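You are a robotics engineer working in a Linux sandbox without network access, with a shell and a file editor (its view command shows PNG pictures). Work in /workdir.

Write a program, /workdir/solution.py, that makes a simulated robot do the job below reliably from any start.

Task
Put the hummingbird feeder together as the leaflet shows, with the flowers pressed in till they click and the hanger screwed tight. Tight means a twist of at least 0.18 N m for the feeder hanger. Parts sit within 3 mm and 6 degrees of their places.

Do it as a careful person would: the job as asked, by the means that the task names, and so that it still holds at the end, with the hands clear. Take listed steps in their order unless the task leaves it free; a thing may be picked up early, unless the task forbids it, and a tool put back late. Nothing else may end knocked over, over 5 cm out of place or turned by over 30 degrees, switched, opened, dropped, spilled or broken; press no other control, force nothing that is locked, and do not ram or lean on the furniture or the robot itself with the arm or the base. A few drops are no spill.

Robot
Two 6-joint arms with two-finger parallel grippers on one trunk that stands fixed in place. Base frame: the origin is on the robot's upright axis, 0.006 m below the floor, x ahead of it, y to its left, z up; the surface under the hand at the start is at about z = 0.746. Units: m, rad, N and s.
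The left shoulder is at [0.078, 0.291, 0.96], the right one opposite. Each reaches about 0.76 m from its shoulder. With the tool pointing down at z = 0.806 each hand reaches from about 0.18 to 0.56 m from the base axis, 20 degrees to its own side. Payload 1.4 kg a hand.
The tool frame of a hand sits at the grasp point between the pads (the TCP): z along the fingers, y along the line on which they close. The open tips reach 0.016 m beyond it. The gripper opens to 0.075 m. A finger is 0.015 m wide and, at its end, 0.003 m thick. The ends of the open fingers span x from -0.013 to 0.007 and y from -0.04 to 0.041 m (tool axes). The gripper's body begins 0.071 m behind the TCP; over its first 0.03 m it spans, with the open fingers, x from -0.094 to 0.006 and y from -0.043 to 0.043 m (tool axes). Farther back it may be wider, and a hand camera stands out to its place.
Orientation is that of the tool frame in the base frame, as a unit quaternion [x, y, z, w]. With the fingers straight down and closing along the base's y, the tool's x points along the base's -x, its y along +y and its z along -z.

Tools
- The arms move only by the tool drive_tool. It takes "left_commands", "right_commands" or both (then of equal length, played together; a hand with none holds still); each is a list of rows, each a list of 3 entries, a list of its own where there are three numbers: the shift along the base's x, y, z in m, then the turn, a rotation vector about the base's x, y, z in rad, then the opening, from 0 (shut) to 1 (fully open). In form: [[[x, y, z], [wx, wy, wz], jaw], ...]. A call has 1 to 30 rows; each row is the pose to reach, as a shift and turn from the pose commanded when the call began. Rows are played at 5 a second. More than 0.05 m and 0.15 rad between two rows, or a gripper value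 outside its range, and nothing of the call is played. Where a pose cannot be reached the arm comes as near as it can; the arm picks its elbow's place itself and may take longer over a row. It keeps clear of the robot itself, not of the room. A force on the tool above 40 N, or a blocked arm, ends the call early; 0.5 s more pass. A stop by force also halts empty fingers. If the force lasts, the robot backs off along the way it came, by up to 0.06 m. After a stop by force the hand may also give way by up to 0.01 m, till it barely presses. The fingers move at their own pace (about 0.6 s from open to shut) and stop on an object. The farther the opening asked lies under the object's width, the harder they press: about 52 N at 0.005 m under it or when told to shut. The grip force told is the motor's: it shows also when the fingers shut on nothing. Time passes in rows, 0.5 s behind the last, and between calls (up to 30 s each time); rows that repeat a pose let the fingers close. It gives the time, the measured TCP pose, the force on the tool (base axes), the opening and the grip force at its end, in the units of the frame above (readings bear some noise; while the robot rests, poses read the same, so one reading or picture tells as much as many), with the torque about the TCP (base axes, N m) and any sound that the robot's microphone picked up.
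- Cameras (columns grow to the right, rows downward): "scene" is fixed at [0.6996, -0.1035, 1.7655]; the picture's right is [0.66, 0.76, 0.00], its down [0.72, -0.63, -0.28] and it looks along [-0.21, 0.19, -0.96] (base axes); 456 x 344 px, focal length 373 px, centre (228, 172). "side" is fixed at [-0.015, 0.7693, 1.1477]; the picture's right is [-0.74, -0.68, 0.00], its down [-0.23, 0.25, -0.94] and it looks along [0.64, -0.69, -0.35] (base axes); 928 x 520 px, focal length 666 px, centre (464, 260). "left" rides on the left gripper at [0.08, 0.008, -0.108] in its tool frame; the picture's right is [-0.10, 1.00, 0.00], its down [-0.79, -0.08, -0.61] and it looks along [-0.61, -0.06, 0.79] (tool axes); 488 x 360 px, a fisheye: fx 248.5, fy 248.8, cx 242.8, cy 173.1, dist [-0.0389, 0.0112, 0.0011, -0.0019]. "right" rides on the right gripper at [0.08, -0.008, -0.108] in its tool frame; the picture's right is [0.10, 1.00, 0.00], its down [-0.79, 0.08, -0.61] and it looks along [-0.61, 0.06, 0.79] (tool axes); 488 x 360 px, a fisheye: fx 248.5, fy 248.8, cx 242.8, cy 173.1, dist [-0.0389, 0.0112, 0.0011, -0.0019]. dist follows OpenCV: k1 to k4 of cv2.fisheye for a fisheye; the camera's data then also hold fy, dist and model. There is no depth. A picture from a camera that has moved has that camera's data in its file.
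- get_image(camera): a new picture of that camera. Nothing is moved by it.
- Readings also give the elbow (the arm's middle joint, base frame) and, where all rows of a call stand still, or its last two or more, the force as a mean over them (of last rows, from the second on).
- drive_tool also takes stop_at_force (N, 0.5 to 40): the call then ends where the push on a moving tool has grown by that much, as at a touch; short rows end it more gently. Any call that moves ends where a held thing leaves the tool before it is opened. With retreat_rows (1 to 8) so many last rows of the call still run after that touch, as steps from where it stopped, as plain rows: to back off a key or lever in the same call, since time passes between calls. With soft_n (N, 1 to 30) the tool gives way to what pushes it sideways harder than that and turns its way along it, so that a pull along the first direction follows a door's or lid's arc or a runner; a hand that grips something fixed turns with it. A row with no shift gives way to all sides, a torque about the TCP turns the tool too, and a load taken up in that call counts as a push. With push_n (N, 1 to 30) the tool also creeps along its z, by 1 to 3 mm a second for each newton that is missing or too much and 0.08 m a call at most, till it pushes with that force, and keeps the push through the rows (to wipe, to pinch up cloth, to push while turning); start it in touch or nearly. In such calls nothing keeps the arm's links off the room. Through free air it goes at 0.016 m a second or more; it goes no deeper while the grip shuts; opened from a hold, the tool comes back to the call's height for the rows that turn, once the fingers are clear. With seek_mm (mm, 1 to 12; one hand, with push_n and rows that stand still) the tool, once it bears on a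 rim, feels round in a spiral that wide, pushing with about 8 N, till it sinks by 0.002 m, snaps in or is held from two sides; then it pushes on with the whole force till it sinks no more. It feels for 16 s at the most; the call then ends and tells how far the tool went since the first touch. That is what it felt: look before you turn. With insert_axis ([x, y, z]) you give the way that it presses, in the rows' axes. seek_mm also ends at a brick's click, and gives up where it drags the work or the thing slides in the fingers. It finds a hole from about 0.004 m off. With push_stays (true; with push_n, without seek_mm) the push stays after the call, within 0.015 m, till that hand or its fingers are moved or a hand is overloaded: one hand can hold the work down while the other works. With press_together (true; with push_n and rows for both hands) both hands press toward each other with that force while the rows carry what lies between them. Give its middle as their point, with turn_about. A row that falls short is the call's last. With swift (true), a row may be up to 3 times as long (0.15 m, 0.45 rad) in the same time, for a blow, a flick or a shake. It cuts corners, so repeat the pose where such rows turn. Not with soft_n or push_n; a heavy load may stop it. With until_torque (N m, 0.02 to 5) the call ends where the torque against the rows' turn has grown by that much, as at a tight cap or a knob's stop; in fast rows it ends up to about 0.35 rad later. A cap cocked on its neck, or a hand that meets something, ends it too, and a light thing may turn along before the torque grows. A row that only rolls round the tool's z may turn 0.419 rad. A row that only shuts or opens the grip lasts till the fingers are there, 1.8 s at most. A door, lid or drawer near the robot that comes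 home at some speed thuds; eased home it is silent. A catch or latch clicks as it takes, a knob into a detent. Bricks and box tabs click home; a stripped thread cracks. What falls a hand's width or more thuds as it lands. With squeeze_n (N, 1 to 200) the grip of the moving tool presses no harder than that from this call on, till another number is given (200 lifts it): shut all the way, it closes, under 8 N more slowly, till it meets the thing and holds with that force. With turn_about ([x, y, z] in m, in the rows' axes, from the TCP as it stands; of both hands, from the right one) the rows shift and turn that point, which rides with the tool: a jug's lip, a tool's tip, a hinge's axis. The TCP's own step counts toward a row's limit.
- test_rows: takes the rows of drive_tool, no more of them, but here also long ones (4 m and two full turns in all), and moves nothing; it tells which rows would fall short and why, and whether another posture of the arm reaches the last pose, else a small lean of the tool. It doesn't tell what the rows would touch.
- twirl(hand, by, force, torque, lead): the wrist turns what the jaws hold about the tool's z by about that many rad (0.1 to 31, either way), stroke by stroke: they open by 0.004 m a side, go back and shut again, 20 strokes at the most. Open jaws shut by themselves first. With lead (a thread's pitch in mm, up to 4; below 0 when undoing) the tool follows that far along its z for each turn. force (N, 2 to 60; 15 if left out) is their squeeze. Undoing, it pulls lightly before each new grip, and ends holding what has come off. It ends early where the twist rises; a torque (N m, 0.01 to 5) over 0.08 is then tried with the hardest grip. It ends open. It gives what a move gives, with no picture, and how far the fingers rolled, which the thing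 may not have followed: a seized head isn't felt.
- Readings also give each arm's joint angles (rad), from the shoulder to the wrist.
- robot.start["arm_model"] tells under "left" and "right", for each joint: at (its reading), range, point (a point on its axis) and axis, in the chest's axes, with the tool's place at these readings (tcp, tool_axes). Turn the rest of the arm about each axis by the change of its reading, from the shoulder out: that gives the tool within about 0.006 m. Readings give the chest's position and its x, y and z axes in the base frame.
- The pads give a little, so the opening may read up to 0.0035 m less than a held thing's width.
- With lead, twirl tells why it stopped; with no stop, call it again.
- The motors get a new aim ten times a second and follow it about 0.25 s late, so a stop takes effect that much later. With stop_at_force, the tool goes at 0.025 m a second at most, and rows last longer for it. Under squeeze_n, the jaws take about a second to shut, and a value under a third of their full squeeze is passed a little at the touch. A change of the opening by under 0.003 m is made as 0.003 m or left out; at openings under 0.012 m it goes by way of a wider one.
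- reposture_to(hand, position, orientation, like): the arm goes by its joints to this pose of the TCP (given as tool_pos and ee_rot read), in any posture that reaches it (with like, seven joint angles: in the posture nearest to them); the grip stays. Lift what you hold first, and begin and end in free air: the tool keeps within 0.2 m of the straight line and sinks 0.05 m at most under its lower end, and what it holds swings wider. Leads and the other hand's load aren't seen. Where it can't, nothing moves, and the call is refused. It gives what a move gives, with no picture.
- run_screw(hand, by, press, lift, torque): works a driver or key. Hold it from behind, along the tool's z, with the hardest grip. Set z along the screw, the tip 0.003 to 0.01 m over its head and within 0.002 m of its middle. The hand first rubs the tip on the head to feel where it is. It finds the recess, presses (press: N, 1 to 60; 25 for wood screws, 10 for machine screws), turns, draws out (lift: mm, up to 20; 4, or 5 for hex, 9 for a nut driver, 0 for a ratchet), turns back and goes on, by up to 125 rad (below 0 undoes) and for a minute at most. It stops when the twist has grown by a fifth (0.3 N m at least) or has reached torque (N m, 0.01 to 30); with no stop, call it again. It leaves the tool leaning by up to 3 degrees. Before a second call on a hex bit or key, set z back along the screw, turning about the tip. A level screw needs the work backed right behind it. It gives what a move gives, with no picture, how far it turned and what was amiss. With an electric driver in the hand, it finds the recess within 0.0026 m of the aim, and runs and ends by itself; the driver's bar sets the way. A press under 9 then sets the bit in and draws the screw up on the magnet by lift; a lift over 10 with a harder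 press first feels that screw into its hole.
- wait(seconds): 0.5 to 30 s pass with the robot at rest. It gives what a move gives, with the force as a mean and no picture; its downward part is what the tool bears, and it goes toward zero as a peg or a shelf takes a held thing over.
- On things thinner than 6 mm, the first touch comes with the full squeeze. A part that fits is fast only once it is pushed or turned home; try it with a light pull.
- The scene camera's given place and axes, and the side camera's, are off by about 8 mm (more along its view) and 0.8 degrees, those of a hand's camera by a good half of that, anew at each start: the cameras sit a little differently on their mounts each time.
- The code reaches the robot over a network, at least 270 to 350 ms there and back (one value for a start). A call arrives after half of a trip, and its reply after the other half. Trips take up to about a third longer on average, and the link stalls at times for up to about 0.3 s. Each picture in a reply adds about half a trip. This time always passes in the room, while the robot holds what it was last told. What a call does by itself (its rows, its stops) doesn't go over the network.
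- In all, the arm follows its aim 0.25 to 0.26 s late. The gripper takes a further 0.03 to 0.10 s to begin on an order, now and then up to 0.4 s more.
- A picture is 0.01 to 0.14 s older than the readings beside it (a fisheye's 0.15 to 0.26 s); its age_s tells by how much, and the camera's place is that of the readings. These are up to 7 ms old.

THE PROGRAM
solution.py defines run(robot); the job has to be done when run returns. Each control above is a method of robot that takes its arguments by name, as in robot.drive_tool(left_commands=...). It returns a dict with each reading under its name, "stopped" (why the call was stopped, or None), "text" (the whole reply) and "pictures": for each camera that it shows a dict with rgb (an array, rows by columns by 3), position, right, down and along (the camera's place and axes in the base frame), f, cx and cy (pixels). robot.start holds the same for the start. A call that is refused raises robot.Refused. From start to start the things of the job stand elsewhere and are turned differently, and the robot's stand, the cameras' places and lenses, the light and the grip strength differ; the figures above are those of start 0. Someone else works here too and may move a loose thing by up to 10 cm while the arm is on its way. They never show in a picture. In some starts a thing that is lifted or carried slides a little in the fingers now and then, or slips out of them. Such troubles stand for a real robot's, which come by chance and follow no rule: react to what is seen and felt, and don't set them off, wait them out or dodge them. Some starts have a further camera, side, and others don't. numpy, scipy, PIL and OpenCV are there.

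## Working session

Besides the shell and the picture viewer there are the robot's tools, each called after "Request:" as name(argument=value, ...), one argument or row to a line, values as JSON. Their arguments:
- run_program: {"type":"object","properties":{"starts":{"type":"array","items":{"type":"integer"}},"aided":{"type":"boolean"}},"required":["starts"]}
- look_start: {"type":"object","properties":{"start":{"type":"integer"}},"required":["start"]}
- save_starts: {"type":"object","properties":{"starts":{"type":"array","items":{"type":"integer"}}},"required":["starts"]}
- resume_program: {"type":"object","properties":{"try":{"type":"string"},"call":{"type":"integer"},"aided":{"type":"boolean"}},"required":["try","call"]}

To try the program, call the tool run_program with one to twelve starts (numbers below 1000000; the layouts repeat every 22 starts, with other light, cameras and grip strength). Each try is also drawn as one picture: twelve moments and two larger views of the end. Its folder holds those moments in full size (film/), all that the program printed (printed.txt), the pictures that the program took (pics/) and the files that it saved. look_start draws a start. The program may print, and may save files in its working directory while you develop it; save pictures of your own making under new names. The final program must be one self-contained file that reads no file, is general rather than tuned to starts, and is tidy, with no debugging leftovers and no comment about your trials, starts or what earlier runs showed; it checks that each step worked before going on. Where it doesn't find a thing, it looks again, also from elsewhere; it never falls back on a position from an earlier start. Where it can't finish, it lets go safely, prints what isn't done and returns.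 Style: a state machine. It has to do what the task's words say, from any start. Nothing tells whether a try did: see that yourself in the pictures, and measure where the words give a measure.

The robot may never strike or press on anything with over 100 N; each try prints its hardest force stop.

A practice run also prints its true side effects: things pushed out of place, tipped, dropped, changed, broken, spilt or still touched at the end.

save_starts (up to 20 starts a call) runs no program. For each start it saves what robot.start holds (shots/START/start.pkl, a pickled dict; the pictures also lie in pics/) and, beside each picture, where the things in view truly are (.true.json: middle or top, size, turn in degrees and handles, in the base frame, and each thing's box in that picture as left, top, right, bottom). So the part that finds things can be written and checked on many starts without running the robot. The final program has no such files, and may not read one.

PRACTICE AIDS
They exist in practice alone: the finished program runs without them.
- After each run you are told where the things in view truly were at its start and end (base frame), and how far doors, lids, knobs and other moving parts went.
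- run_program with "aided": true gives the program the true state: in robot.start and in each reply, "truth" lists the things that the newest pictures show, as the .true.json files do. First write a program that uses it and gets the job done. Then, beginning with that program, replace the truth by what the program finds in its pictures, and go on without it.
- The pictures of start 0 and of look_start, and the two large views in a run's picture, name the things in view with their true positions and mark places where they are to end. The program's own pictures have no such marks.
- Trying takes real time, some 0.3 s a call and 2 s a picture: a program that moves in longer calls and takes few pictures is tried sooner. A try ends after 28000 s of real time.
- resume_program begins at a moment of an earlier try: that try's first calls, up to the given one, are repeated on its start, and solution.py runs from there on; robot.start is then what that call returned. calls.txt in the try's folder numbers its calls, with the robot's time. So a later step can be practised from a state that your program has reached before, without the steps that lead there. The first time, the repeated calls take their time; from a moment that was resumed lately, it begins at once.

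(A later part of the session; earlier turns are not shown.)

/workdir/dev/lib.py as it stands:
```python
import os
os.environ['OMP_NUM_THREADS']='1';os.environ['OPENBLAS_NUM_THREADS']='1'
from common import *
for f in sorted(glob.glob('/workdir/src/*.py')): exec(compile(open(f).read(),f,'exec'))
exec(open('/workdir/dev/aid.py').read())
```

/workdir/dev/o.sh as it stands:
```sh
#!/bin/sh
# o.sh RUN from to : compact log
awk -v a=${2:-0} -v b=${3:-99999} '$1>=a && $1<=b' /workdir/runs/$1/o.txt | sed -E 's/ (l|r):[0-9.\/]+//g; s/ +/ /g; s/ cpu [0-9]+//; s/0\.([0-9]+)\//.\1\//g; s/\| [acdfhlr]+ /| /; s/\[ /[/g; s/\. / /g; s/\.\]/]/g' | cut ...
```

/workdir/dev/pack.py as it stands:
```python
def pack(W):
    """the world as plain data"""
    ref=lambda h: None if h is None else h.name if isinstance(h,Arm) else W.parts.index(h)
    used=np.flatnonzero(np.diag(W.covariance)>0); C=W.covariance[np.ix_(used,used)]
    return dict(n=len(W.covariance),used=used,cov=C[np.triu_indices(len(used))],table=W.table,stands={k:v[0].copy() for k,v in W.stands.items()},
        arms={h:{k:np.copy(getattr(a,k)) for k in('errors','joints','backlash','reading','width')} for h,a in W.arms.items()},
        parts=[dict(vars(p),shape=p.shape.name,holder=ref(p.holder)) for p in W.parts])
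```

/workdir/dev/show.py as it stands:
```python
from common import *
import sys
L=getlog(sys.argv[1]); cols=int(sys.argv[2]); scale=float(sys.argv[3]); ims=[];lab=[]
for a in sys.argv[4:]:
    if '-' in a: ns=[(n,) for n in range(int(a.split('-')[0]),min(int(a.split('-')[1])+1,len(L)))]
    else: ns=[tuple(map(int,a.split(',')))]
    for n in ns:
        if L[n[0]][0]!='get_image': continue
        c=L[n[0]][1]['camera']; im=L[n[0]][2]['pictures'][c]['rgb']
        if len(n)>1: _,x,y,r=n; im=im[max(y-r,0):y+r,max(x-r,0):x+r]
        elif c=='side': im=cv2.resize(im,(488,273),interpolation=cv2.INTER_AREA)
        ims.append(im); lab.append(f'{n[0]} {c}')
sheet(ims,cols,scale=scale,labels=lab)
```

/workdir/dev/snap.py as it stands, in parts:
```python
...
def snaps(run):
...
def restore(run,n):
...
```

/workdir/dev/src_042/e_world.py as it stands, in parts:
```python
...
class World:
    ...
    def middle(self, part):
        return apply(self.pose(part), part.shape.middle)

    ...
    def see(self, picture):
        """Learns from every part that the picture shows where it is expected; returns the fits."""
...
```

```bash
cd /workdir/dev; cat snap.py; ls ../runs | tail -15; ls ../runs/042_start6047 | head -30; grep -n "def unfinished" -A14 ../src/e_world.py; grep -n "def missing" -A8 ../src/e_world.py
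```

```text
"""restore(run,n) -> (Job, Picture) in the current src, as the run's program had it when picture n came"""
from lib import *
import sys,functools
@functools.lru_cache(1)
def snaps(run):
    f=rundir(run)+'/snaps.pkl'
    if not os.path.exists(f):
        import replay,io,contextlib
        ns=replay.program(rundir(run)+'/solution.py'); exec(open('/workdir/dev/pack.py').read(),ns); S={}; pic=ns['Rig'].picture
        def g(s,c): r=pic(s,c); S[ns['RP'].i]=ns['pack'](s.world); return r
        ns['Rig'].picture=g
        with contextlib.redirect_stdout(io.StringIO()): replay.play(run,ns)
        pickle.dump(S,open(f,'wb'))
    return pickle.load(open(f,'rb')),getlog(run)
def restore(run,n):
    S,L=snaps(run); s=S[n]; J=Job(type('R',(),dict(start=L[0][2]))); W=J.world; k=len(s['used'])
    C=np.zeros((k,k)); C[np.triu_indices(k)]=s['cov']; C=C+np.triu(C,1).T; W.covariance=np.zeros((s['n'],)*2); W.covariance[np.ix_(s['used'],s['used'])]=C
    W.table=s['table']
    for k,v in s['stands'].items(): W.stands[k][0][:]=v
    for h,a in s['arms'].items():
        for k,v in a.items(): setattr(W.arms[h],k,v.copy() if v.ndim else float(v))
        J.servos[W.arms[h]].restart()
    W.parts=[Part(None,None,None) for _ in s['parts']]
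    for p,d in zip(W.parts,s['parts']):
        vars(p).update(d); p.shape={q.name:q for q in COUNTS}[d['shape']]; h=d['holder']; p.holder=None if h is None else W.arms[h] if isinstance(h,str) else W.parts[h]
    c=L[n][1]['camera']; P=Picture(c,L[n][2]['pictures'][c]); W.aim(P); J.truth=[t for t in L[n][2].get('truth',[]) if t['name'] in KIND]
    return J,P
def overlay(fit,size=300,wide=.62):
    P=fit.picture; t=Trace(P,fit.shape,fit.pose,fit.hidden); off,st=P.edges(t.px,t.normals,t.colours,2); ok=(np.abs(off)<.8)&(st>2.5)
    c=(t.px.max(0)+t.px.min(0))/2; q=np.ptp(t.px,axis=0).max()*wide+4; k=size/2/q
    im=cv2.warpAffine(np.clip(P.rgb*1.3,0,255).astype(np.uint8),np.array([[k,0,size/2-k*c[0]],[0,k,size/2-k*c[1]]]),(size,size),flags=cv2.INTER_CUBIC)
    for u,o in zip(t.px,ok): cv2.circle(im,tuple(int(v) for v in ((u-c)*k+size/2)*16),20,(0,255,255) if o else (255,0,255),-1,cv2.LINE_AA,4)
    return im
if __name__=='__main__':
    ims=[];lab=[]
    for a in sys.argv[2:]:
        n,k=a.split(':'); J,P=restore(sys.argv[1],int(n))
        for p,f in J.world.see(P).items():
            if p.shape.name[0] in k and f.share>.15: ims.append(overlay(f)); lab.append(f'{n} {f.support:.2f}')
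    sheet(ims,min(4,len(ims)),labels=lab)
041_start6020
041_start6021
041_start6026
042_start6028
042_start6030
042_start6032
042_start6036
042_start6038
042_start6039
042_start6041
042_start6044
042_start6045
042_start6046
042_start6047
042_start6048
calls.txt
film
film.png
log.pkl
o.txt
pics
printed.txt
snaps.pkl
solution.py
267:    def unfinished(self):
268-        """The shapes that are not all home yet, in the leaflet's order."""
269-        return [shape for shape in SEATS if sum(part.done for part in self.all(shape)) < COUNTS[shape]]
270-
271-    def forget_spins(self, holder):
272-        """Allows for a part, and all that rides on it, having turned by any angle."""
273-        for part in self.parts:
274-            part.spin_known &= not (part is holder or part.rides_on(holder))
275-
276-    def add(self, shape):
277-        free = [slot for slot in self.slots if all(slot is not part.index for part in self.parts)]
278-        self.parts.append(Part(shape, np.eye(4), free[0] if free else self.grow([0] * 6)))
279-        return self.parts[-1]
280-
281-    def remove(self, lost):
264:    def missing(self):
265-        return [shape for shape in COUNTS if len(self.all(shape)) < COUNTS[shape]]
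266-
267-    def unfinished(self):
268-        """The shapes that are not all home yet, in the leaflet's order."""
269-        return [shape for shape in SEATS if sum(part.done for part in self.all(shape)) < COUNTS[shape]]
270-
271-    def forget_spins(self, holder):
272-        """Allows for a part, and all that rides on it, having turned by any angle."""
```

```bash
cd /workdir/dev; python3 show.py 042_start6028 1 1.2 62; ./o.sh 042_start6028 55 72
```

```text
56 look l88 C84 d74 a87 | [407 406 763] t0 e[-6 -0 -2] T0
58 shut [30.4] 49.4
60 look l90 C80 d80 a89 | [405 406 790] t1 e[-5 -0 -3] T1
60 == CARRY cover t 119
60 goal l [318 597 798] y45 p20 t-0 r0 g20 c0.1 INSERT
60 == INSERT cover t 119
62 scout left C74 | miss [318 595 870] t0 e[-6 1 -2] T0
62 !! SETBACK insert the feeder is not where it was
62 == RECOVER cover t 123
63 push 0 dev [-1.1 -1.5 -0.1] F [-0 -1 -1] M 0.02
64 scout scene l81 r85 d97 a91 | miss [318 595 869] t0 e[-6 0 -2] T0
64 == SET_DOWN cover t 126
66 scout left C78 d81 h78 a82 f59 | miss [371 363 792] t0 e[-6 -0 -2] T0
67 push 0 dev [-0.6 -0.2 -0.3] F [-0 0 0] M 0.0
68 push 0 dev [-0.7 -2.2 -1.7] F [1 -1 -1] M 0.0
69 push 0 dev [1.1 -1.9 -0.5] F [-0 0 0] M -0.01
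72 scout left C88 d84 h72 a77 | miss [370 358 763] t0 e[-6 -0 -2] T0
72 == CHOOSE cover t 142
```

View /workdir/dev/a.png

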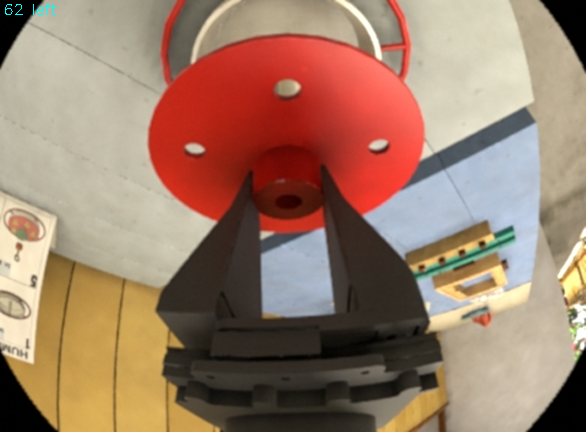

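```bash
cd /workdir/dev; cat > t40.py <<'E'
import snap,sys
from snap import *
run=sys.argv[1]
S,L=snaps(run)
prev=None
for n in sorted(S):
    fl=[(d['done'],d['clicked'],d['holder']) for d in S[n]['parts'] if d['shape'].startswith('flower')]
    if fl!=prev: print(n,len(fl),fl)
    prev=fl
E
python3 t40.py 042_start6047 | tail -30
```

```text
1 0 []
12 1 [(False, False, None)]
14 3 [(False, False, None), (False, False, None), (False, False, None)]
16 5 [(False, False, None), (False, False, None), (False, False, None), (False, False, None), (False, False, None)]
52 6 [(False, False, None), (False, False, None), (False, False, None), (False, False, None), (False, False, None), (False, False, None)]
87 6 [(False, False, None), (False, False, 'left'), (False, False, None), (False, False, None), (False, False, None), (False, False, None)]
101 6 [(False, False, None), (False, False, 2), (False, False, None), (False, False, None), (False, False, None), (False, False, None)]
111 6 [(False, False, None), (False, True, 2), (False, False, None), (False, False, None), (False, False, None), (False, False, None)]
112 6 [(False, False, None), (True, True, 2), (False, False, None), (False, False, None), (False, False, None), (False, False, None)]
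125 6 [(False, False, None), (True, True, 2), (False, False, 'right'), (False, False, None), (False, False, None), (False, False, None)]
141 6 [(False, False, None), (True, True, 2), (False, False, 2), (False, False, None), (False, False, None), (False, False, None)]
152 6 [(False, False, None), (True, True, 2), (False, True, 2), (False, False, None), (False, False, None), (False, False, None)]
153 6 [(False, False, None), (True, True, 2), (True, True, 2), (False, False, None), (False, False, None), (False, False, None)]
160 6 [(True, True, 2), (True, True, 2), (False, False, None), (False, False, None), (False, False, None), (False, False, None)]
163 5 [(True, True, 2), (True, True, 2), (False, False, None), (False, False, None), (False, False, None)]
171 5 [(True, True, 2), (True, True, 2), (False, False, None), (False, False, 'left'), (False, False, None)]
184 5 [(True, True, 2), (True, True, 2), (False, False, None), (False, False, 2), (False, False, None)]
194 5 [(True, True, 2), (True, True, 2), (False, False, None), (False, True, 2), (False, False, None)]
195 5 [(True, True, 2), (True, True, 2), (False, False, None), (True, True, 2), (False, False, None)]
206 5 [(True, True, 2), (True, True, 2), (False, False, 'left'), (True, True, 2), (False, False, None)]
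220 5 [(True, True, 2), (True, True, 2), (False, False, 2), (True, True, 2), (False, False, None)]
229 5 [(True, True, 2), (True, True, 2), (False, True, 2), (True, True, 2), (False, False, None)]
230 5 [(True, True, 2), (True, True, 2), (True, True, 2), (True, True, 2), (False, False, None)]
241 5 [(True, True, 2), (True, True, 2), (True, True, 2), (True, True, 2), (False, False, 'left')]
249 5 [(True, True, 2), (True, True, 2), (True, True, 2), (True, True, 2), (False, False, None)]
262 5 [(True, True, 2), (True, True, 2), (True, True, 2), (True, True, 2), (False, False, 'left')]
266 6 [(True, True, 2), (True, True, 2), (True, True, 2), (True, True, 2), (False, False, 'left'), (False, False, None)]
275 6 [(True, True, 2), (True, True, 2), (True, True, 2), (True, True, 2), (False, False, 2), (False, False, None)]
284 6 [(True, True, 2), (True, True, 2), (True, True, 2), (True, True, 2), (False, True, 2), (False, False, None)]
285 6 [(True, True, 2), (True, True, 2), (True, True, 2), (True, True, 2), (True, True, 2), (False, False, None)]
```

```bash
cd /workdir/dev; cat > t41.py <<'E'
from snap import *
run='042_start6028'
S,L=snaps(run)
for n in sorted(S):
    if 40<n<110:
        J,P=restore(run,n); W=J.world
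        print(n,P.camera if hasattr(P,'camera') else '',np.round(W.middle(J.dish)*1000), [ (t['name'],np.round(np.array(t.get('middle',t.get('top')))*1000)) for t in J.truth if 'dish' in t['name'] or 'base' in t['name']])
J,P=restore(run,62)
for p,f in J.world.see(P).items(): print(p.shape.name,f.share,f.support,f.good)
E
python3 t41.py; cat ../src/d_fit.py; grep -n "def see" -A48 ../src/e_world.py | head -120
```

```text
# ---------------------------------------------------------------------------
# Fitting a shape's outline to a picture
# ---------------------------------------------------------------------------
class Trace:
    """The visible outline of a shape at a pose, in a picture."""

    def __init__(self, picture, shape, at, hidden):
        eye = picture.pose[:3, 3]
        points, out, colours = shape.outline(apply(inv(at), eye), picture.focal[0])
        points, out = apply(at, points), out @ at[:3, :3].T
        px = picture.pixels(points)
        keep = picture.shows(px)
        keep[keep] = ~hidden(points[keep])
        self.share = keep.mean() if len(keep) else 0.0
        self.points, out, self.colours, self.px = points[keep], out[keep], colours[keep], px[keep]
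        shift = np.stack([picture.pixels(self.points + 1e-5 * e) - self.px for e in np.eye(3)], -1) * 1e5
        tangent = np.einsum("nij,nj->ni", shift, cross(self.points - eye, out))
        self.normals = unit(tangent[:, ::-1] * [1, -1])
        lever = self.points - apply(at, shape.middle)
        self.motion = np.concatenate([shift, cross(lever[:, None], shift)], -1)   # pixels per step

    def __len__(self):
        return len(self.px)


class Fit:
    """The step (shift, and turn about its middle) that lays a shape on its edges in a picture.

    spread is the step's covariance beforehand.  A new fit has only been searched for coarsely,
    which gives its promise.  Once it is finished, information and pull are what the edges say
    about the step, and support is the share of the visible outline that found its edge.
    """

    def __init__(self, picture, shape, at, spread, hidden):
        self.picture, self.shape, self.start, self.spread, self.hidden = picture, shape, at, spread, hidden
        self.step, self.pose = np.zeros(6), at
        self.promise, self.support, self.surprise = 0.0, 0.0, 0.0
        self.trace = Trace(picture, shape, at, hidden)
        self.share = self.trace.share
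        if len(self.trace) >= 10:
            self.search()

    def finish(self):
        reach = np.sqrt((self.trace.motion @ self.spread * self.trace.motion).sum((1, 2)).max(initial=0))
        for reach in (9, 6) * int(reach > 14) + (6, 4) * int(reach > 5) + (3, 2, 2):
            if len(self.trace) >= 10:
                self.trace = Trace(self.picture, self.shape, self.pose, self.hidden)
            if len(self.trace) < 10:
                self.support = 0.0
                break
            self.refine(reach)
        return self

    @staticmethod
    def best(fits, count):
        """Finishes so many of the most promising fits and returns the best of them."""
        chosen = sorted(fits, key=lambda fit: -fit.promise)[:count]
        return max((fit.finish() for fit in chosen), key=lambda fit: fit.merit)

    @property
    def good(self):
        return self.support > 0.48 and self.surprise < 25 and (self.share > 0.3 or len(self.trace) > 45)

    @property
    def proof(self):
        return self.support * self.trace.share

    @property
    def merit(self):
        """Support, made comparable between a flower's sides: its face has fine edges that are easily missed."""
        facing = self.shape is FLOWER and unit((self.picture.pose - self.pose)[:3, 3]) @ self.pose[:3, 2] > 0.3
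        return self.support + 0.125 * facing

    def take(self, step):
        self.step = step
        self.pose = moved(turned(self.start, step[3:], apply(self.start, self.shape.middle)), step[:3])

    def search(self):
        """Try all likely shifts across the picture."""
        trace, some = self.trace, slice(None, None, 1 + len(self.trace) // 90)
        mean = trace.motion.mean(0)
        across = mean @ self.spread @ mean.T
        span = np.minimum(3.5 * np.sqrt(np.diag(across)), 60) // 1.5
        shifts = 1.5 * np.stack(np.meshgrid(*(np.arange(-s, s + 1) for s in span)), -1).reshape(-1, 2)
        scaled = shifts @ np.linalg.inv(across)
        cost = (scaled * shifts).sum(1)
        steps = scaled[cost < 13] @ mean @ self.spread
        px = trace.px[some] + np.einsum("nij,kj->kni", trace.motion[some], steps)
        total = -0.015 * px.shape[1] * cost[cost < 13]
        for colour in np.unique(trace.colours[some]):
            mine = trace.colours[some] == colour
            image, out = self.picture.score[colour], 1.5 * trace.normals[some][mine]
            total += np.tanh((sample(image, px[:, mine] - out) - sample(image, px[:, mine] + out)) / 30).sum(1)
        self.take(steps[total.argmax()])
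        self.promise = total.max() / (px.shape[1] + 10)

    def refine(self, reach):
        trace = self.trace
        offset, strength = self.picture.edges(trace.px, trace.normals, trace.colours, reach)
        found = strength > np.maximum(2.5, 0.12 * np.percentile(strength, 75))
        rows = np.einsum("ni,nij->nj", trace.normals, trace.motion)
        offset = offset + rows @ self.step
        step, swell = self.step, 0.0                 # swell: blur moves all edges in or out alike
        for _ in range(3):
            miss = offset - rows @ step - swell
            weight = found / (1 + (miss / (0.3 * reach))**2) * min(1, 60 / len(trace)) / 0.5**2
            total, mixed = weight.sum() + 1 / 0.25**2, weight @ rows
            self.information = rows.T @ (rows * weight[:, None]) - np.outer(mixed, mixed) / total
            self.pull = rows.T @ (weight * offset) - mixed * (weight @ offset) / total
            force = np.linalg.solve(np.eye(6) + self.information @ self.spread, self.pull)
            step = self.spread @ force
            swell = weight @ (offset - rows @ step) / total
        self.take(step)
        miss, self.surprise = offset - rows @ step - swell, step @ force
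        tolerance = np.hypot(0.65, 0.3 * MM * norm(rows[:, :3], axis=1))
        self.support = (found * np.exp(-0.5 * (miss / tolerance)**2)).mean()


410:    def see_fingers(self, picture):
411-        """Finds the camera's place on the gripper from the outline of the fingers."""
412-        arm = self.arms[picture.name]
413-        at, rows = self.relative(picture, arm, Gripper.middle)
414-        fit = Fit(picture, gripper_at(arm.width), at, rows @ self.covariance @ rows.T, self.screen(picture, [arm]))
415-        if fit.finish().support > 0.6 and fit.surprise < 30:
416-            self.learn(rows, fit.information, fit.pull)
417-
418-    def size(self, picture, part):
419-        """The part's radius in pixels."""
420-        return part.shape.radius / norm(self.middle(part) - picture.pose[:3, 3]) * picture.focal[0]
421-
422-    def follow_flowers(self, picture, cover, lost):
423-        """Turns the cover to where the picture shows the flowers that hide its ports."""
424-        angles, at = wrap(np.arange(180) * 2 * DEG), self.pose(cover)
425-        flowers = [part for part in self.parts if part.holder is cover]
426-        if not flowers or unit((picture.pose - at)[:3, 3])[2] < 0.4:
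427-            return
428-        heads = sum(np.abs(wrap(angles - np.arctan2(*flower.local[1::-1, 3]))) < 14 * DEG for flower in flowers)
429-        ring = apply(at, circle(45, 19, len(angles)))
430-        px = picture.pixels(ring)
431-        seen = picture.shows(px) & ~self.screen(picture, flowers)(ring)
432-        yellow = seen * (2 * sample(picture.mask[YELLOW], px) - 1)
433-        worth = np.array([yellow @ np.roll(heads, i) for i in range(len(angles))]) - 2 * np.abs(angles)
434-        misses = np.array([(yellow < 0) @ np.roll(heads, i) for i in range(len(angles))])
435-        near = (worth - 1e3 * (np.abs(angles) > 36 * DEG)).argmax()
436-        best = worth.argmax() if (lost or seen.mean() > 0.85) and misses[near] > misses[worth.argmax()] + 8 else near
437-        if worth[best] > 7 and misses[0] > misses[best] + 3:
438-            cover.local = cover.local @ pose(axes=rot(EZ * angles[best]))
439-            self.loosen(cover, spread_of([0] * 3, [0, 0, 3]))
440-
441:    def see_in_turn(self, picture, parts):
442-        fits = {}
443-        for part in parts:
444-            fit, lost = self.match(picture, part), not part.spin_known
445-            if part.shape is FLOWER and not lost and fit.share > 0.5 and fit.support < 0.65:
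446-                part.spin_known = False
447-                fit = self.match(picture, part)
448-            if fit.good:
449-                self.accept(part, fit)
450-            if fit.good and part.shape is COVER:
451-                self.follow_flowers(picture, part, lost)
452-            fits[part] = fit
453-        return fits
454-
455-    def agreement(self, picture, parts):
456-        """How well the picture would bear the parts out, if they were fitted in this order."""
457-        trial, parts = deepcopy((self, parts), {id(shape): shape for shape in COUNTS})
458-        return sum(fit.support**2 for fit in trial.see_in_turn(picture, parts).values() if fit.good)
459-
460:    def see(self, picture):
461-        """Learns from every part that the picture shows where it is expected; returns the fits."""
462-        parts = sorted((part for part in self.parts if self.size(picture, part) > 7),
463-                       key=lambda part: -self.size(picture, part))
464-        turn = self.aim(picture)[3:]
465-        if parts and np.trace(turn @ self.covariance @ turn.T) > (1 * DEG)**2:
466-            # The first fit sets the camera's aim, so that one leads with which the others agree best.
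467-            orders = [[lead] + [part for part in parts if part is not lead] for lead in parts[:5]]
468-            parts = max(orders, key=partial(self.agreement, picture))
469-        return self.see_in_turn(picture, parts)
470-
471-Traceback (most recent call last):
  File "/workdir/dev/t41.py", line 7, in <module>
    print(n,P.camera if hasattr(P,'camera') else '',np.round(W.middle(J.dish)*1000), [ (t['name'],np.round(np.array(t.get('middle',t.get('top')))*1000)) for t in J.truth if 'dish' in t['name'] or 'base' in t['name']])
                                                                                                           ~~~~~~~~~~~~~~~~~~~~~~~~~~~~~~~~~~~~~~^~~~~
TypeError: unsupported operand type(s) for *: 'NoneType' and 'int'
```

```bash
cd /workdir/dev; cat > t41.py <<'E'
from snap import *
run='042_start6028'
S,L=snaps(run)
for n in sorted(S):
    if 40<n<110:
        J,P=restore(run,n); W=J.world
        print(n,P.name,np.round(W.middle(J.dish)*1000))
J,P=restore(run,62)
print([ {k:v for k,v in t.items() if k!='box'} for t in J.truth][:3])
for p,f in J.world.see(P).items(): print(p.shape.name,f.share,len(f.trace),f.support,f.surprise,f.good)
E
python3 t41.py; ./o.sh 042_start6028 72 112; python3 snap.py 042_start6028 62:d
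```

```text
41 left [553. 195. 809.]
43 left [322. 598. 816.]
49 left [318. 598. 787.]
50 scene [318. 598. 788.]
52 left [318. 598. 788.]
54 left [318. 598. 788.]
56 left [318. 597. 788.]
60 left [318. 597. 788.]
62 left [318. 597. 788.]
64 scene [318. 597. 788.]
66 left [318. 597. 788.]
72 left [318. 598. 788.]
73 scene [318. 598. 788.]
75 left [318. 598. 788.]
77 left [318. 598. 788.]
81 left [318. 598. 788.]
85 left [318. 598. 788.]
87 left [318. 598. 788.]
89 left [318. 597. 788.]
92 left [318. 597. 788.]
99 left [318. 597. 788.]
100 scene [317. 598. 788.]
103 left [317. 598. 788.]
105 left [317. 598. 788.]
108 left [317. 598. 788.]
[{'name': 'feeder dish', 'centre': [0.324, 0.597, 0.79], 'size': [0.187, 0.187, 0.081], 'yaw': -121.0, 'tilt': 0, 'foot_top_z': [0.75, 0.831]}, {'name': 'feeder cover', 'centre': [0.324, 0.594, 0.872], 'size': [0.136, 0.136, 0.031], 'yaw': -137.0, 'tilt': 0, 'foot_top_z': [0.856, 0.888]}, {'name': 'ant guard', 'centre': [0.691, 0.015, 0.758], 'size': [0.048, 0.048, 0.016], 'yaw': 79.0, 'tilt': 0, 'foot_top_z': [0.75, 0.766]}]
leaflet 0.1483050847457627 35 0.7379758821794278 1.106722618149297 False
cover 0.7643504531722054 252 0.74243782268386 0.14017549648303726 True
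dish 0.23684210526315788 82 0.7465398005846278 27.3237874524845 False
rack 0.0 0 0.0 0.0 False
ant guard 0.0 0 0.0 0.0 False
hanger 0.0 0 0.0 0.0 False
72 scout left C88 d84 h72 a77 | miss [370 358 763] t0 e[-6 -0 -2] T0
72 == CHOOSE cover t 142
73 scout scene l80 r81 d97 C94 a94 | miss [370 358 763] t0 e[-6 -0 -2] T0
73 == APPROACH cover t 142
75 scout left C85 d83 h76 a86 f59 | miss [370 358 763] t0 e[-6 -0 -2] T0
75 pick cover l [370 358 771] y15 p20 t-0 r0 g20 c0.1
75 == GRASP cover t 145
77 look C89 d79 a91 f56 | [370 358 763] t0 e[-6 -0 -2] T0
81 look C85 d76 a85 f57 | [370 358 763] t0 e[-6 -0 -2] T0
83 shut [30.8] 49.5
85 look C71 d80 h89 a84 f59 | [368 357 792] t1 e[-6 -0 -2] T1
85 == CARRY cover t 161
85 goal l [318 598 798] y45 p20 t-0 r0 g20 c0.1 INSERT
85 == INSERT cover t 161
87 scout left C68 l69 d61 | miss [319 597 868] t0 e[-6 -0 -3] T0
89 look d55 C72 l71 | [317 597 848] t0 e[-5 1 -3] T0
92 look d58 C73 l73 | [317 597 848] t0 e[-6 -0 -3] T0
94 push 0 dev [-0.5 0.9 0.3] F [0 0 -0] M 0.02
95 push 0 dev [-0.4 1.0 0.4] F [-0 1 -1] M 0.02
96 push 0 dev [-0.4 1.4 0.6] F [-1 -0 0] M 0.0
98 == VERIFY cover t 185
99 look d76 l73 C90 | [317 598 785] t1 e[-6 0 -3] T0
99 == CHOOSE cover t 185
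100 scout scene l81 r84 a92 | miss [317 598 785] t1 e[-6 0 -3] T0
100 == APPROACH flower t 185
103 scout left r78 F87 f76 | miss [397 -227 759] t0 e[-7 -2 -2] T0
103 pick flower l [397 -227 769] y-60 p40 t0 r0 g20 c0.4
103 == GRASP flower t 196
105 look r76 F89 f74 | [397 -227 759] t0 e[-7 -2 -2] T0
108 look r79 F87 f70 | [397 -227 759] t0 e[-7 -2 -2] T0
110 shut [21.8] 49.7
112 look r80 F79 f78 | [396 -226 786] t1 e[-7 -1 -1] T1
112 == CARRY flower t 211
112 goal l [324 554 796] y60 p40 t-0 r0 g20 c1.7 INSERT
112 == INSERT flower t 211
```

```bash
cd /workdir; cat src/h_rig.py
```

```text
# ---------------------------------------------------------------------------
# Moving and looking
# ---------------------------------------------------------------------------
FULL_OPENING = 75 * MM
GENTLE_SQUEEZE, FULL_SQUEEZE = 22, 200


class Setback(Exception):
    """A step did not work."""


class Servo:
    """Turns wanted joint readings into rows, allowing for the joints' friction and softness."""

    SLACK = np.array([2.0, 6.5, 2.5, 4.5, 4.0, 4.0]) * 1e-3      # rad by which a joint trails
    GIVE = 1 / np.array([80, 80, 80, 10, 10, 10])                # rad for each N m
    WEIGHTS = np.repeat([1, 0.2], 3)                             # of a miss in place and of one in angle

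    def __init__(self, arm):
        self.arm, self.kinematics = arm, arm.kinematics
        self.opening, self.trim = FULL_OPENING, np.zeros(6)
        self.restart()

    def restart(self, push=0.0):
        """Infers the commanded pose from the measured one and the push, till the next few moves tell better."""
        self.moves, self.lag, self.push = 0, np.zeros(6), push
        self.aim = self.kinematics.solve(self.arm.reading)[0]
        self.command = moved(self.arm.reading, step_to(self.pushing(self.aim, 0), self.pushing(self.aim, push)))

    def pushing(self, joints, push):
        """The pose to command for these joint readings and a downward push (N)."""
        strain = -push * self.GIVE * self.kinematics.jacobian(joints)[2]
        return self.kinematics.chain(joints + self.lag + self.trim + strain)[0]

    def commands(self, path, push):
        """The poses to command for a path, none farther from the last than a row can go."""
        commands = [self.command]
        for joints, self.push in zip(path, np.linspace(self.push, push, len(path) + 1)[1:]):
            self.lag = np.clip(self.lag + 2 * (joints - self.aim), -self.SLACK, self.SLACK)
            self.aim, last = joints, commands[-1]
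            step = step_to(last, self.pushing(joints, self.push))
            count = int(max(norm(step[:3]) / 0.048, norm(step[3:]) / 0.145)) + 1
            commands += [moved(last, step * (i + 1) / count) for i in range(count)]
        return commands[1:]

    def rows(self, commands):
        steps, self.command = [step_to(self.command, command) for command in commands], commands[-1]
        jaw = float(np.clip(self.opening / FULL_OPENING, 0, 1))
        return [[step[:3].tolist(), step[3:].tolist(), jaw] for step in steps]

    def correct(self):
        """Learns from where a move through free air has ended."""
        self.moves += 1
        miss = step_to(self.kinematics.chain(self.aim)[0], self.arm.reading)
        if self.moves <= 3:
            self.command = moved(self.command, miss / (self.moves + 0.5))
        else:
            rows = self.WEIGHTS[:, None] * self.kinematics.jacobian(self.aim)
            turns = np.linalg.pinv(rows, 0.025) @ (self.WEIGHTS * miss)      # none along a stretched arm
            self.trim = np.clip(self.trim - turns * min(0.25, 0.004 / np.abs(turns).max()), -0.04, 0.04)


class Rig:
    """Drives the arms and takes pictures, and keeps the world up to date."""

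    def __init__(self, robot):
        self.robot, self.world = robot, World(robot.start)
        self.servos = {arm: Servo(arm) for arm in self.world.arms.values()}
        self.sounds = []

    def call(self, control, **arguments):
        try:
            reply = getattr(self.robot, control)(**arguments)
        except self.robot.Refused as refusal:
            raise Setback(f"{control} was refused: {refusal}") from refusal
        if control != "get_image":
            self.world.read(reply)
        if reply.get("heard"):
            self.sounds.append(str(reply["heard"]))
        return reply

    def picture(self, camera):
        picture = Picture(camera, self.call("get_image", camera=camera)["pictures"][camera])
        if camera in HANDS:
            arm = self.world.arms[camera]
            arm.reading = picture.given @ inv(arm.given_mount)
        self.world.aim(picture)
        return picture

    def look(self, arm, *loose):
        """Learns from a hand's picture; the parts named may have shifted a little."""
        world, picture = self.world, self.picture(arm.name)
        fits = world.see(picture)
        for part in (part for part in loose if part in fits and not fits[part].good):
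            held = part.holder is arm
            shift = spread_of([4, 1.5, 4], [4, 15, 8], arm.tool[:3, :3]) if held else spread_of([6, 6, 1], [1, 1, 6])
            fit = world.match(picture, part, shift)
            if fit.good:
                world.loosen(part, shift)
                world.accept(part, fit)
                fits[part] = fit
        return fits

    def scout(self, camera):
        return Scout(self.world, self.picture(camera)).update()

    def drive(self, arm, commands, **options):
        servo = self.servos[arm]
        reply = self.call("drive_tool", **{arm.name + "_commands": servo.rows(commands)}, **options)
        if reply["stopped"] or "out of reach" in reply["text"]:
            servo.restart(0.0 if reply["stopped"] else np.clip(arm.force[2], 0, servo.push))
            raise Setback(reply["stopped"] or f"the {arm.name} hand has fallen short")
        return reply

    def follow(self, arm, path, push=0.0, free=True):
        """Drives through joint readings, a row for each, while the downward push (N) changes evenly."""
        commands = self.servos[arm].commands(path, push)
        for i in range(0, len(commands), 30):
            self.drive(arm, commands[i:i + 30])
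        if free and norm(arm.force) < 4:
            self.servos[arm].correct()
        elif free and self.held_up(arm) > 8 * MM:
            raise Setback(f"the {arm.name} hand has come down on something")

    def held_up(self, arm):
        """How far something beneath the hand keeps it above its aim."""
        return (arm.force[2] > 3) * step_to(arm.kinematics.chain(self.servos[arm].aim)[0], arm.reading)[2]

    def can_push(self, arm, tool, push):
        """Whether the pose that has to be commanded for this push keeps off the platform."""
        command = self.servos[arm].pushing(arm.joints_for(tool), push)
        return PLATFORM.distance(apply(command, gripper_at(FULL_OPENING).points)).min() > 10 * MM

    def bear_down(self, arm, push):
        self.follow(arm, [self.servos[arm].aim] * 4, push, free=False)

    def open(self, arm, opening):
        self.servos[arm].opening = min(opening, FULL_OPENING)
        for _ in range(3):
            self.drive(arm, [self.servos[arm].command])
            if abs(arm.width - self.servos[arm].opening) < 2 * MM:
                break

    def shut(self, arm):
        """Shuts the fingers gently, and then firmly."""
        self.servos[arm].opening = 0.0
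        for _ in range(3):
            reply = self.drive(arm, [self.servos[arm].command] * 3, squeeze_n=GENTLE_SQUEEZE)
            if reply[arm.name + "_grasp_force"] > 0.6 * GENTLE_SQUEEZE:
                break
        self.drive(arm, [self.servos[arm].command] * 2, squeeze_n=FULL_SQUEEZE)

    def glide(self, arm, tool, pace=0.008, **options):
        """Goes straight to a true pose, by at most the pace in a row."""
        kinematics = arm.kinematics
        origin = kinematics.chain(self.servos[arm].aim)[0]
        step = step_to(origin, arm.reading_for(tool))
        count = int(1.5 * max(norm(step[:3]) / pace, norm(step[3:]) / 0.1)) + 2
        shares = (1 - np.cos(np.linspace(0, np.pi, count + 1)[1:])) / 2
        return self.follow(arm, kinematics.solve(np.array([moved(origin, step * s) for s in shares]))[0], **options)

    def settle(self, arm, tool, tolerance=1.0 * MM, tries=5):
        """Glides to a pose and corrects the place till it is within the tolerance (twice that in height)."""
        for _ in range(tries):
            self.glide(arm, tool, 0.005)
            if norm(step_to(arm.tool, tool)[:3] * [1, 1, 0.5]) < tolerance:
                break

    def feel_in(self, arm, tool):
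        """Lowers a part past the rim that it meets at this pose; if it catches, it circles under a light push."""
        centre = moved(tool, -EZ * 2.2 * MM)
        self.glide(arm, moved(tool, -EZ * 5 * MM), 0.003, free=False)
        for radius in (0, 4, -5, 6, -7, 8, None):
            miss = step_to(tool, arm.tool)[:3]
            if miss[2] < -3.5 * MM or radius is None:
                return miss[2] < -3.5 * MM
            centre = moved(centre, np.clip(-0.5 * miss, -2 * MM, 2 * MM) * [1, 1, 0])
            shifts = [*circle(abs(radius), 0, 10 if radius else 2)[::-1 if radius < 0 else 1], np.zeros(3)]
            self.follow(arm, [arm.joints_for(moved(centre, shift)) for shift in shifts], 2.3, free=False)

    def load_points(self, arm):
        """Points on the gripper and on what it carries, in the tool frame."""
        points = [gripper_at(round(width, 3)).points for width in {arm.width, max(arm.width, self.servos[arm].opening)}]
        for part in self.world.parts:
            if part.rides_on(arm):
                points.append(apply(inv(arm.tool) @ self.world.pose(part), [np.zeros(3), *part.shape.points]))
        return np.vstack(points)

    def headroom(self, arm, tool):
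        """How far the gripper and its load would be over what lies beneath them."""
        return Relief(self.world, 0).clearance(tool[None], self.load_points(arm))[0]

    def raised(self, arm, tool, height):
        """Joint readings for the tool lifted to that height, drawn in or tipped up as needed."""
        ahead = rot(EZ * arm.kinematics.bearing(tool[:3, 3]))
        rise = max(height - tool[2, 3], 0)
        stretch = max(arm.kinematics.distance(tool[:3, 3]) - 0.6, 0)
        tool = moved(tool, -ahead[:, 0] * min(stretch, 2 * rise))
        changes = sorted(((inward, tip) for inward in np.arange(-0.06, 0.2, 0.02) for tip in np.arange(0, 1.2, 0.15)),
                         key=lambda c: abs(c[0]) + 0.15 * c[1])
        joints, room = arm.posture(np.array([moved(tool, np.r_[EZ * rise - inward * ahead[:, 0], -tip * ahead[:, 1]])
                                             for inward, tip in changes]))
        return joints[(room > min(0.03, rise)).argmax()]

    def route(self, arm, tool):
        """Joint readings along the lowest clear way, up, across and down, to a true pose."""
        goal, room = arm.posture(tool)
        if room < -0.06:
            raise Setback(f"the {arm.name} arm cannot reach there")
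        tight, roomy, points = Relief(self.world, 1.5 * MM), Relief(self.world, 14 * MM), self.load_points(arm)
        ends = tight.clearance(np.array([arm.tool, tool]), points)
        for order, height in product(range(3), min(arm.tool[2, 3], tool[2, 3]) + np.arange(0, 0.3, 0.02)):
            up, down = self.raised(arm, arm.tool, height), self.raised(arm, tool, height)
            corners = [arm.joints, up, (up, np.r_[up[0], down[1:]], np.r_[down[0], up[1:]])[order], down, goal]
            joints = [arm.joints]
            for a, b in zip(corners, corners[1:]):
                steps = np.array([arm.kinematics.jacobian(q) @ (b - a) for q in np.linspace(a, b, 4)])
                count = max(norm(steps[:, :3], axis=1).max() / 0.035, norm(steps[:, 3:], axis=1).max() / 0.125)
                joints += list(np.linspace(a, b, 4 * int(count + 0.9) + 1)[1:])
            tools = np.array([arm.stand @ arm.kinematics.chain(q + arm.errors[Arm.OFFSET])[0] for q in joints])
            away = np.array([norm(tools[:, :2, 3] - end[:2, 3], axis=1)
                             + 0.05 * norm(tools[:, :3, :3] - end[:3, :3], axis=(1, 2)) for end in tools[[0, -1]]])
            ends = np.minimum(ends, tight.clearance(tools[[0, -1]], points))
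            wanted = np.minimum(0.025, (ends[:, None] - 3 * MM + 0.2 * away).min(0))
            if ((tight.clearance(tools, points) > wanted).all()
                    and (roomy.clearance(tools[away.min(0) > 0.09], points) > 0).all()):
                return joints[4:-1:4] + joints[-2:-1] + [arm.joints_for(tool)] * 2
        raise Setback(f"no clear way for the {arm.name} arm")

    def travel(self, arm, tool):
        """Brings the other arm out of the way, and this one to a true pose."""
        self.park(self.world.arms[OTHER[arm.name]])
        self.follow(arm, self.route(arm, tool))

    def rise(self, arm, by):
        """Goes straight up, as far as the arm can go of this distance."""
        heights = np.arange(by, 0, -0.005)
        room = arm.posture(np.array([moved(arm.tool, EZ * height) for height in heights]))[1]
        self.glide(arm, moved(arm.tool, EZ * heights[(room > -0.04).argmax() if room.max() > -0.04 else -1]))

    def draw_out(self, arm):
        """If the load reaches under the platform, takes it out sideways by the shortest way."""
        points = self.load_points(arm)
        if under_platform(apply(arm.tool, points)).any():
            tools = np.array([moved(arm.tool, shift) for far in range(10, 130, 10) for shift in circle(far, 0, 8)])
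            clear = Relief(self.world, 4 * MM).clearance(tools, points) > 0
            if not clear.any():
                raise Setback("no way out from under the platform")
            self.glide(arm, tools[clear.argmax()])

    def park(self, arm):
        """Folds the arm, turned as far outward as the wall allows."""
        tools = [pose(arm.kinematics.base + rot(EZ * bearing) @ [0.2, 0, 0.07], tool_axes(bearing, 22 * DEG))
                 for bearing in np.array([36, 24, 12, 0]) * DEG * arm.side]
        if all(norm((tool - arm.tool)[:3, 3]) > 0.04 for tool in tools):
            clear = (tool for tool in tools if all((at - tool[:3, 3]) @ way > 0.15 for at, way in self.world.walls()))
            self.follow(arm, self.route(arm, next(clear, tools[-1])))

    def view(self, place, arms, distance=0.2, swing=0.0):
        """Points a hand camera at a place from about this distance, and scouts its picture."""
        relief, views = Relief(self.world, 20 * MM), []
        for arm, far, side, rise in product(arms, (0, 0.04, 0.08, 0.14, 0.2), (0, -0.5, 0.5), range(25, 80, 9)):
            bearing = arm.kinematics.bearing(place)
            yaw = bearing + swing + side
            eye = place - (distance + far) * tool_axes(yaw, (90 - rise) * DEG)[:, 2]
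            axes = tool_axes(yaw, (67 - rise) * DEG)
            tool = pose(eye - axes @ arm.mount[:3, 3], axes)
            joints, room = arm.posture(tool)
            if room > 0.08 and joints[2] > 0.9 and arm.keeps_apart(tool) and tool[2, 3] > relief.table + 0.085:
                blind = PLATFORM.hides(eye, place + circle(20, 0, 8), 0).mean()
                cost = far / 0.04 + 2 * abs(side) + abs(rise - 52) / 12 + 3 * arm.kinematics.distance(place) + 9 * blind
                views.append((cost, arm, tool))
        for _, arm, tool in sorted(views, key=lambda view: view[0]):
            if relief.clearance(tool[None], self.load_points(arm))[0] > 0.04:
                if not any(part.holder is arm for part in self.world.parts):
                    self.servos[arm].opening = FULL_OPENING
                self.travel(arm, tool)
                return self.scout(arm.name)
        return None
```

```bash
cd /workdir; cat src/f_scout.py
```

```text
# ---------------------------------------------------------------------------
# Finding things that are not where they are expected
# ---------------------------------------------------------------------------
Patch = namedtuple("Patch", "place radius level")      # level: height of the surface that it lies on
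LEANS = {COVER: (10, 22, 36, 50), GUARD: range(15, 180, 21), HANGER: range(10, 150, 16), FLOWER: range(20, 170, 24)}


class Scout:
    """Compares a picture with the world: drops what has gone and adds what is new."""

    def __init__(self, world, picture):
        self.world, self.picture = world, picture
        self.fits = world.see(picture)

    def support(self, part):
        fit = self.fits.get(part)
        return fit.support if fit and fit.good else 0.0

    def hides(self, part):
        """Whether too little of the part's place shows to tell if it is there."""
        return not self.support(part) and (part not in self.fits or self.fits[part].share < 0.6)

    def silhouette(self, part, colour):
        """The pixels that the part has in this colour."""
        picture, shape, at = self.picture, part.shape, self.world.pose(part)
        image = np.zeros(picture.size[::-1], np.uint8)
        for _, corners in (piece for piece in shape.lit + shape.shaded if piece[0] == colour):
            px = picture.pixels(apply(at, corners))
            if picture.shows(px).any():
                cv2.fillConvexPoly(image, cv2.convexHull(np.rint(px).astype(np.int32)), 1)
        for _, corners, radius in (wire for wire in shape.wires if wire[0] == colour):
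            points = apply(at, along(corners, radius)[0])
            px = np.rint(picture.pixels(points)).astype(int)
            widths = 2 * radius / norm(points - picture.pose[:3, 3], axis=1) * picture.focal[0]
            for i in np.flatnonzero(picture.shows(px)):
                cv2.line(image, px[i - 1].tolist(), px[i].tolist(), 1, int(min(widths[i], 50)) + 1)
        return image

    def gone(self, part):
        """Whether the part's place is in plain view and lacks its colour."""
        shape, picture = part.shape, self.picture
        placed = part.holder is None or (picture.name in HANDS and self.support(part.holder))
        if shape in FIXTURES or self.support(part) or not placed:
            return False
        trace = Trace(picture, shape, self.world.pose(part), self.world.screen(picture, [part]))
        inside = self.silhouette(part, shape.colour)
        return trace.share > 0.9 and (picture.mask[shape.colour] & (grown(inside, 2) > 0)).sum() < 0.15 * inside.sum()

    def level_under(self, px):
        """The height of the cover's or the rack's top, if it lies behind this pixel, or else the table's."""
        for part in self.world.all(COVER) + self.world.all(RACK):
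            at, top = self.world.pose(part), part.shape.hulls[0]
            height = top.corners[:, 2].max()
            point = apply(inv(at), self.picture.on_level(px, at[2, 3] + height + 10 * MM))
            if not isinstance(part.holder, Arm) and top.distance(np.r_[point[:2], height - MM]) < 0:
                return at[2, 3] + height
        return self.world.table

    def patches(self, shape, doubted=()):
        """Patches of about the shape's colour and size that no known part explains, largest first."""
        world, picture = self.world, self.picture
        known = sum((self.silhouette(part, shape.colour) for part in world.parts if part not in doubted),
                    np.zeros(picture.size[::-1], np.uint8))
        mask = picture.mask[shape.colour] & (grown(known, 3 if picture.name in HANDS else 2) == 0)
        labels = cv2.connectedComponents(grown(mask.astype(np.uint8), 2 if shape is DISH else 1))[1][mask]
        all_px, hidden, found = np.argwhere(mask)[:, ::-1], world.screen(picture, doubted), []
        for label in np.flatnonzero(np.bincount(labels) >= 8):
            px = all_px[labels == label]
            level = self.level_under(px.mean(0)) if shape.extent < 0.05 else world.table
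            points = picture.on_level(px, level + shape.anchor[2])
            area = ((points - picture.pose[:3, 3])**2).sum() / picture.focal[0]**2
            centre, radius = cv2.minEnclosingCircle(points[:, :2].astype(np.float32))
            place = np.r_[centre, points[0, 2]]
            near = (world.on_bench(place, 0) if world.all(RACK) and shape is not RACK
                    else world.reach(place) < {LEAFLET: 1.2, RACK: 0.7}.get(shape, 0.85))
            if (near and 0.2 < area / shape.area < 8 and radius < 2 * shape.extent + 0.04
                    and hidden(points[::len(px) // 8]).mean() < 0.6):
                found.append((area, Patch(place, radius, level)))
        return [patch for _, patch in sorted(found, key=lambda entry: -entry[0])]

    def guesses(self, shape, patch):
        """Poses in which the shape may lie on the patch, for each of its resting tilts."""
        for tilt in shape.rests:
            if shape is LEAFLET:
                headings = np.arctan2(patch.place[1], patch.place[0]) + np.arange(-160, -19, 7) * DEG
                yield [shape.resting(patch.place - rot(EZ * heading) @ shape.anchor, patch.level, 0, heading)
                       for heading in headings]
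            elif np.sin(tilt) > 0.1:
                headings = np.arange(0, 360, 15 if shape is HANGER else 30) * DEG
                lying = [shape.resting(patch.place, patch.level, tilt, heading) for heading in headings]
                yield [spun for at in lying for spun in spins(shape, at, 2 if shape is FLOWER else 1)]
            else:
                yield spins(shape, shape.resting(patch.place, patch.level, tilt), 24 if shape is RACK else 4)

    def leanings(self, shape, patch, doubted):
        """Poses in which the shape would lean on other things, on the line of sight to the patch."""
        relief, sight = Relief(self.world, 0, *doubted), self.picture.pose[:3, 3] - patch.place
        places = patch.place + np.arange(-0.03, 0.07, 0.002)[:, None] * sight / sight[2]
        if relief.room(places[places[:, 2] < patch.place[2] + 0.03, :2]).min() > shape.extent:
            return
        for tilt in np.multiply(LEANS[shape], DEG):
            count = int((22 if shape is HANGER else 14) * np.sin(tilt)) + 4
            for heading in np.arange(count) * 2 * np.pi / count:
                axes = rot(EZ * heading) @ rot(EX * tilt)
                poses = np.array([pose(place - axes @ shape.middle, axes) for place in places])
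                yield from spins(shape, poses[(relief.clearance(poses, shape.points[::3]) > -2 * MM).argmax()], 2)

    def identify(self, shape, patch, doubted):
        """The best fit of the shape to the patch."""
        world, picture = self.world, self.picture
        rows = world.relative(picture, None, patch.place)[1]
        rows[2, world.table_index] += 1
        doubt = 5 + 0.4 * min(abs(patch.radius - shape.extent), patch.radius) / MM
        spread = rows @ world.covariance @ rows.T + spread_of([doubt, doubt, 1], [0.5, 0.5, 3 + 0.2 / shape.extent])
        hidden = world.screen(picture, doubted)

        def best(poses, count, extra=0.0):
            spin = [0, 0, 10 * (shape is FLOWER)]
            return Fit.best([Fit(picture, shape, at, spread + extra + spread_of([0] * 3, spin, at[:3, :3]), hidden)
                             for at in poses], count)

        fit = max((best(poses, 3) for poses in self.guesses(shape, patch)), key=lambda fit: fit.merit)
        if shape in world.fallen and picture.name in HANDS and fit.merit < 0.8:
            poses = list(self.leanings(shape, patch, doubted))
            if poses:
                wide = spread_of([3, 3, 5], [7, 7, 7])
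                leaning = best(spins(shape, best(poses + [fit.pose], 8, wide).pose, 8), 4, wide)
                sunk = apply(leaning.pose, shape.points)[:, 2].min() < world.table - 9 * MM
                fit = leaning if leaning.support > 0.62 and leaning.merit > fit.merit + 0.06 and not sunk else fit
        return self.right_way_up(fit) if shape is GUARD else fit

    def right_way_up(self, fit):
        """The ant guard's fit with its hollow face towards the camera, unless that face is not seen."""
        turned_over = turned(fit.pose, fit.pose[:3, 0] * np.pi, apply(fit.pose, GUARD.middle))
        sight = self.picture.pose[:3, 3] - fit.pose[:3, 3]
        flat, hollow = (Fit(self.picture, GUARD, at, fit.spread, fit.hidden).finish()
                        for at in sorted((fit.pose, turned_over), key=lambda at: at[:3, 2] @ sight))
        return hollow if hollow.support > 0.7 * flat.support else flat

    def adopt(self, fit, doubted):
        """Takes a fit into the world, unless a known part explains that place as well."""
        world, shape = self.world, fit.shape
        middle = apply(fit.pose, shape.middle)
        rivals = [part for part in doubted if (part.shape is shape and COUNTS[shape] == 1)
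                  or (part.holder is None and norm(world.middle(part) - middle) < 18 * MM)]
        if any((self.support(rival) and self.fits[rival].merit > fit.merit - 0.07)
               or (shape in FIXTURES and rival.proof > fit.proof) for rival in rivals):
            return
        part = next((rival for rival in rivals if rival.shape is shape), None) or world.add(shape)
        for rival in set(rivals) - {part}:
            world.remove(rival)
        turn = np.arctan2(*(fit.pose[:3, 1::-1].T @ world.pose(part)[:3, 0])) if shape is DISH else 0
        world.forget_spins(part)
        world.put_down(part, fit.pose @ pose(axes=rot(EZ * (turn - wrap(turn, np.pi / 2)))), 20)
        self.fits[part] = world.match(self.picture, part)
        if self.fits[part].good:
            world.accept(part, self.fits[part])
            riders = [rider for kind in SEATS for rider in world.all(kind) if rider.rides_on(part)]
            self.fits.update(world.see_in_turn(self.picture, riders))

    def discover(self, shapes):
        """Looks for these shapes of one colour and size, till no patch yields another."""
        world = self.world
        tried = []
        for _ in range(12):
            doubted = [part for part in world.parts if part.shape in shapes and part.holder is None
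                       and (part in self.fits or shapes != [HANGER, FLOWER]) and self.support(part) < 0.68]
            doubted += [part for part in world.parts if any(part.rides_on(other) for other in doubted)]
            wanted = [shape for shape in shapes
                      if (FLOWER in world.unfinished() if shape is FLOWER else set(world.all(shape)) <= set(doubted))]
            patches = [patch for patch in (self.patches(wanted[-1], doubted) if wanted else [])
                       if self.resolves(wanted[-1], patch) and all(norm(patch.place - at) > 4 * MM for at in tried)]
            if not patches:
                return
            tried.append(patches[0].place)
            fit = max((self.identify(shape, patches[0], doubted) for shape in wanted), key=lambda fit: fit.support)
            tucked = fit.shape.extent < 0.05 and under_platform(apply(fit.pose, fit.shape.points)).any()
            if fit.good and (fit.trace.share > 0.55 or tucked) and fit.support > (0.65 if fit.shape is RACK else 0.56):
                self.adopt(fit, doubted)

    def resolves(self, shape, patch):
        """Whether the shape would be large enough in the picture to be told by its outline."""
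        return shape.radius / norm(patch.place - self.picture.pose[:3, 3]) * self.picture.focal[0] > (
            9 if self.picture.name in HANDS else 15)

    def try_seats(self, shape):
        """Looks for this kind of part in its places on the feeder; one that sits there is not loose as well."""
        world = self.world
        for seat in world.seats(shape):
            px = self.picture.pixels(apply(world.pose(seat[0]), seat[1] + shape.anchor))
            flowery = shape is FLOWER and self.picture.shows(px) and sample(self.picture.mask[YELLOW], px) > 0.5
            if (flowery or shape in world.missing()) and self.picture.name in HANDS:
                part = world.add(shape)
                world.put_in(part, seat, 2)
                fit = self.fits[part] = world.match(self.picture, part)
                if fit.good and fit.support > 0.6 and fit.share > 0.5 and world.size(self.picture, part) > 9:
                    world.accept(part, fit)
                else:
                    world.remove(part)
        seated = [part for part in world.all(shape) if self.support(part.holder)]
        for part in world.all(shape):
            if part.holder is None and any(norm(world.middle(part) - world.middle(twin)) < 16 * MM for twin in seated):
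                world.remove(part)

    def update(self):
        world = self.world
        for part in [part for part in world.parts if part.shape is not DISH and self.gone(part)]:
            world.remove(part)
        for guard in (part for part in world.all(GUARD) if part.holder is None and self.support(part)):
            at = self.right_way_up(self.fits[guard]).pose
            if at[:3, 2] @ world.pose(guard)[:3, 2] < 0 and BRIGHT in self.fits[guard].trace.colours:
                world.put_down(guard, at, 2)
        for shape in SEATS:
            self.try_seats(shape)
        for shapes in ([LEAFLET], [RACK], [COVER], [DISH], [GUARD], [HANGER, FLOWER]):
            if not any(part.shape in FIXTURES and part.proof > 0.68 for part in world.all(shapes[0])):
                self.discover(shapes)
        return self

    def clues(self):
        """Places where the picture shows the colour of something missing."""
        colours = {shape.colour for shape in self.world.missing()}
        return [patch.place for shape in (COVER, GUARD, FLOWER) if shape.colour in colours
                for patch in self.patches(shape)]
```

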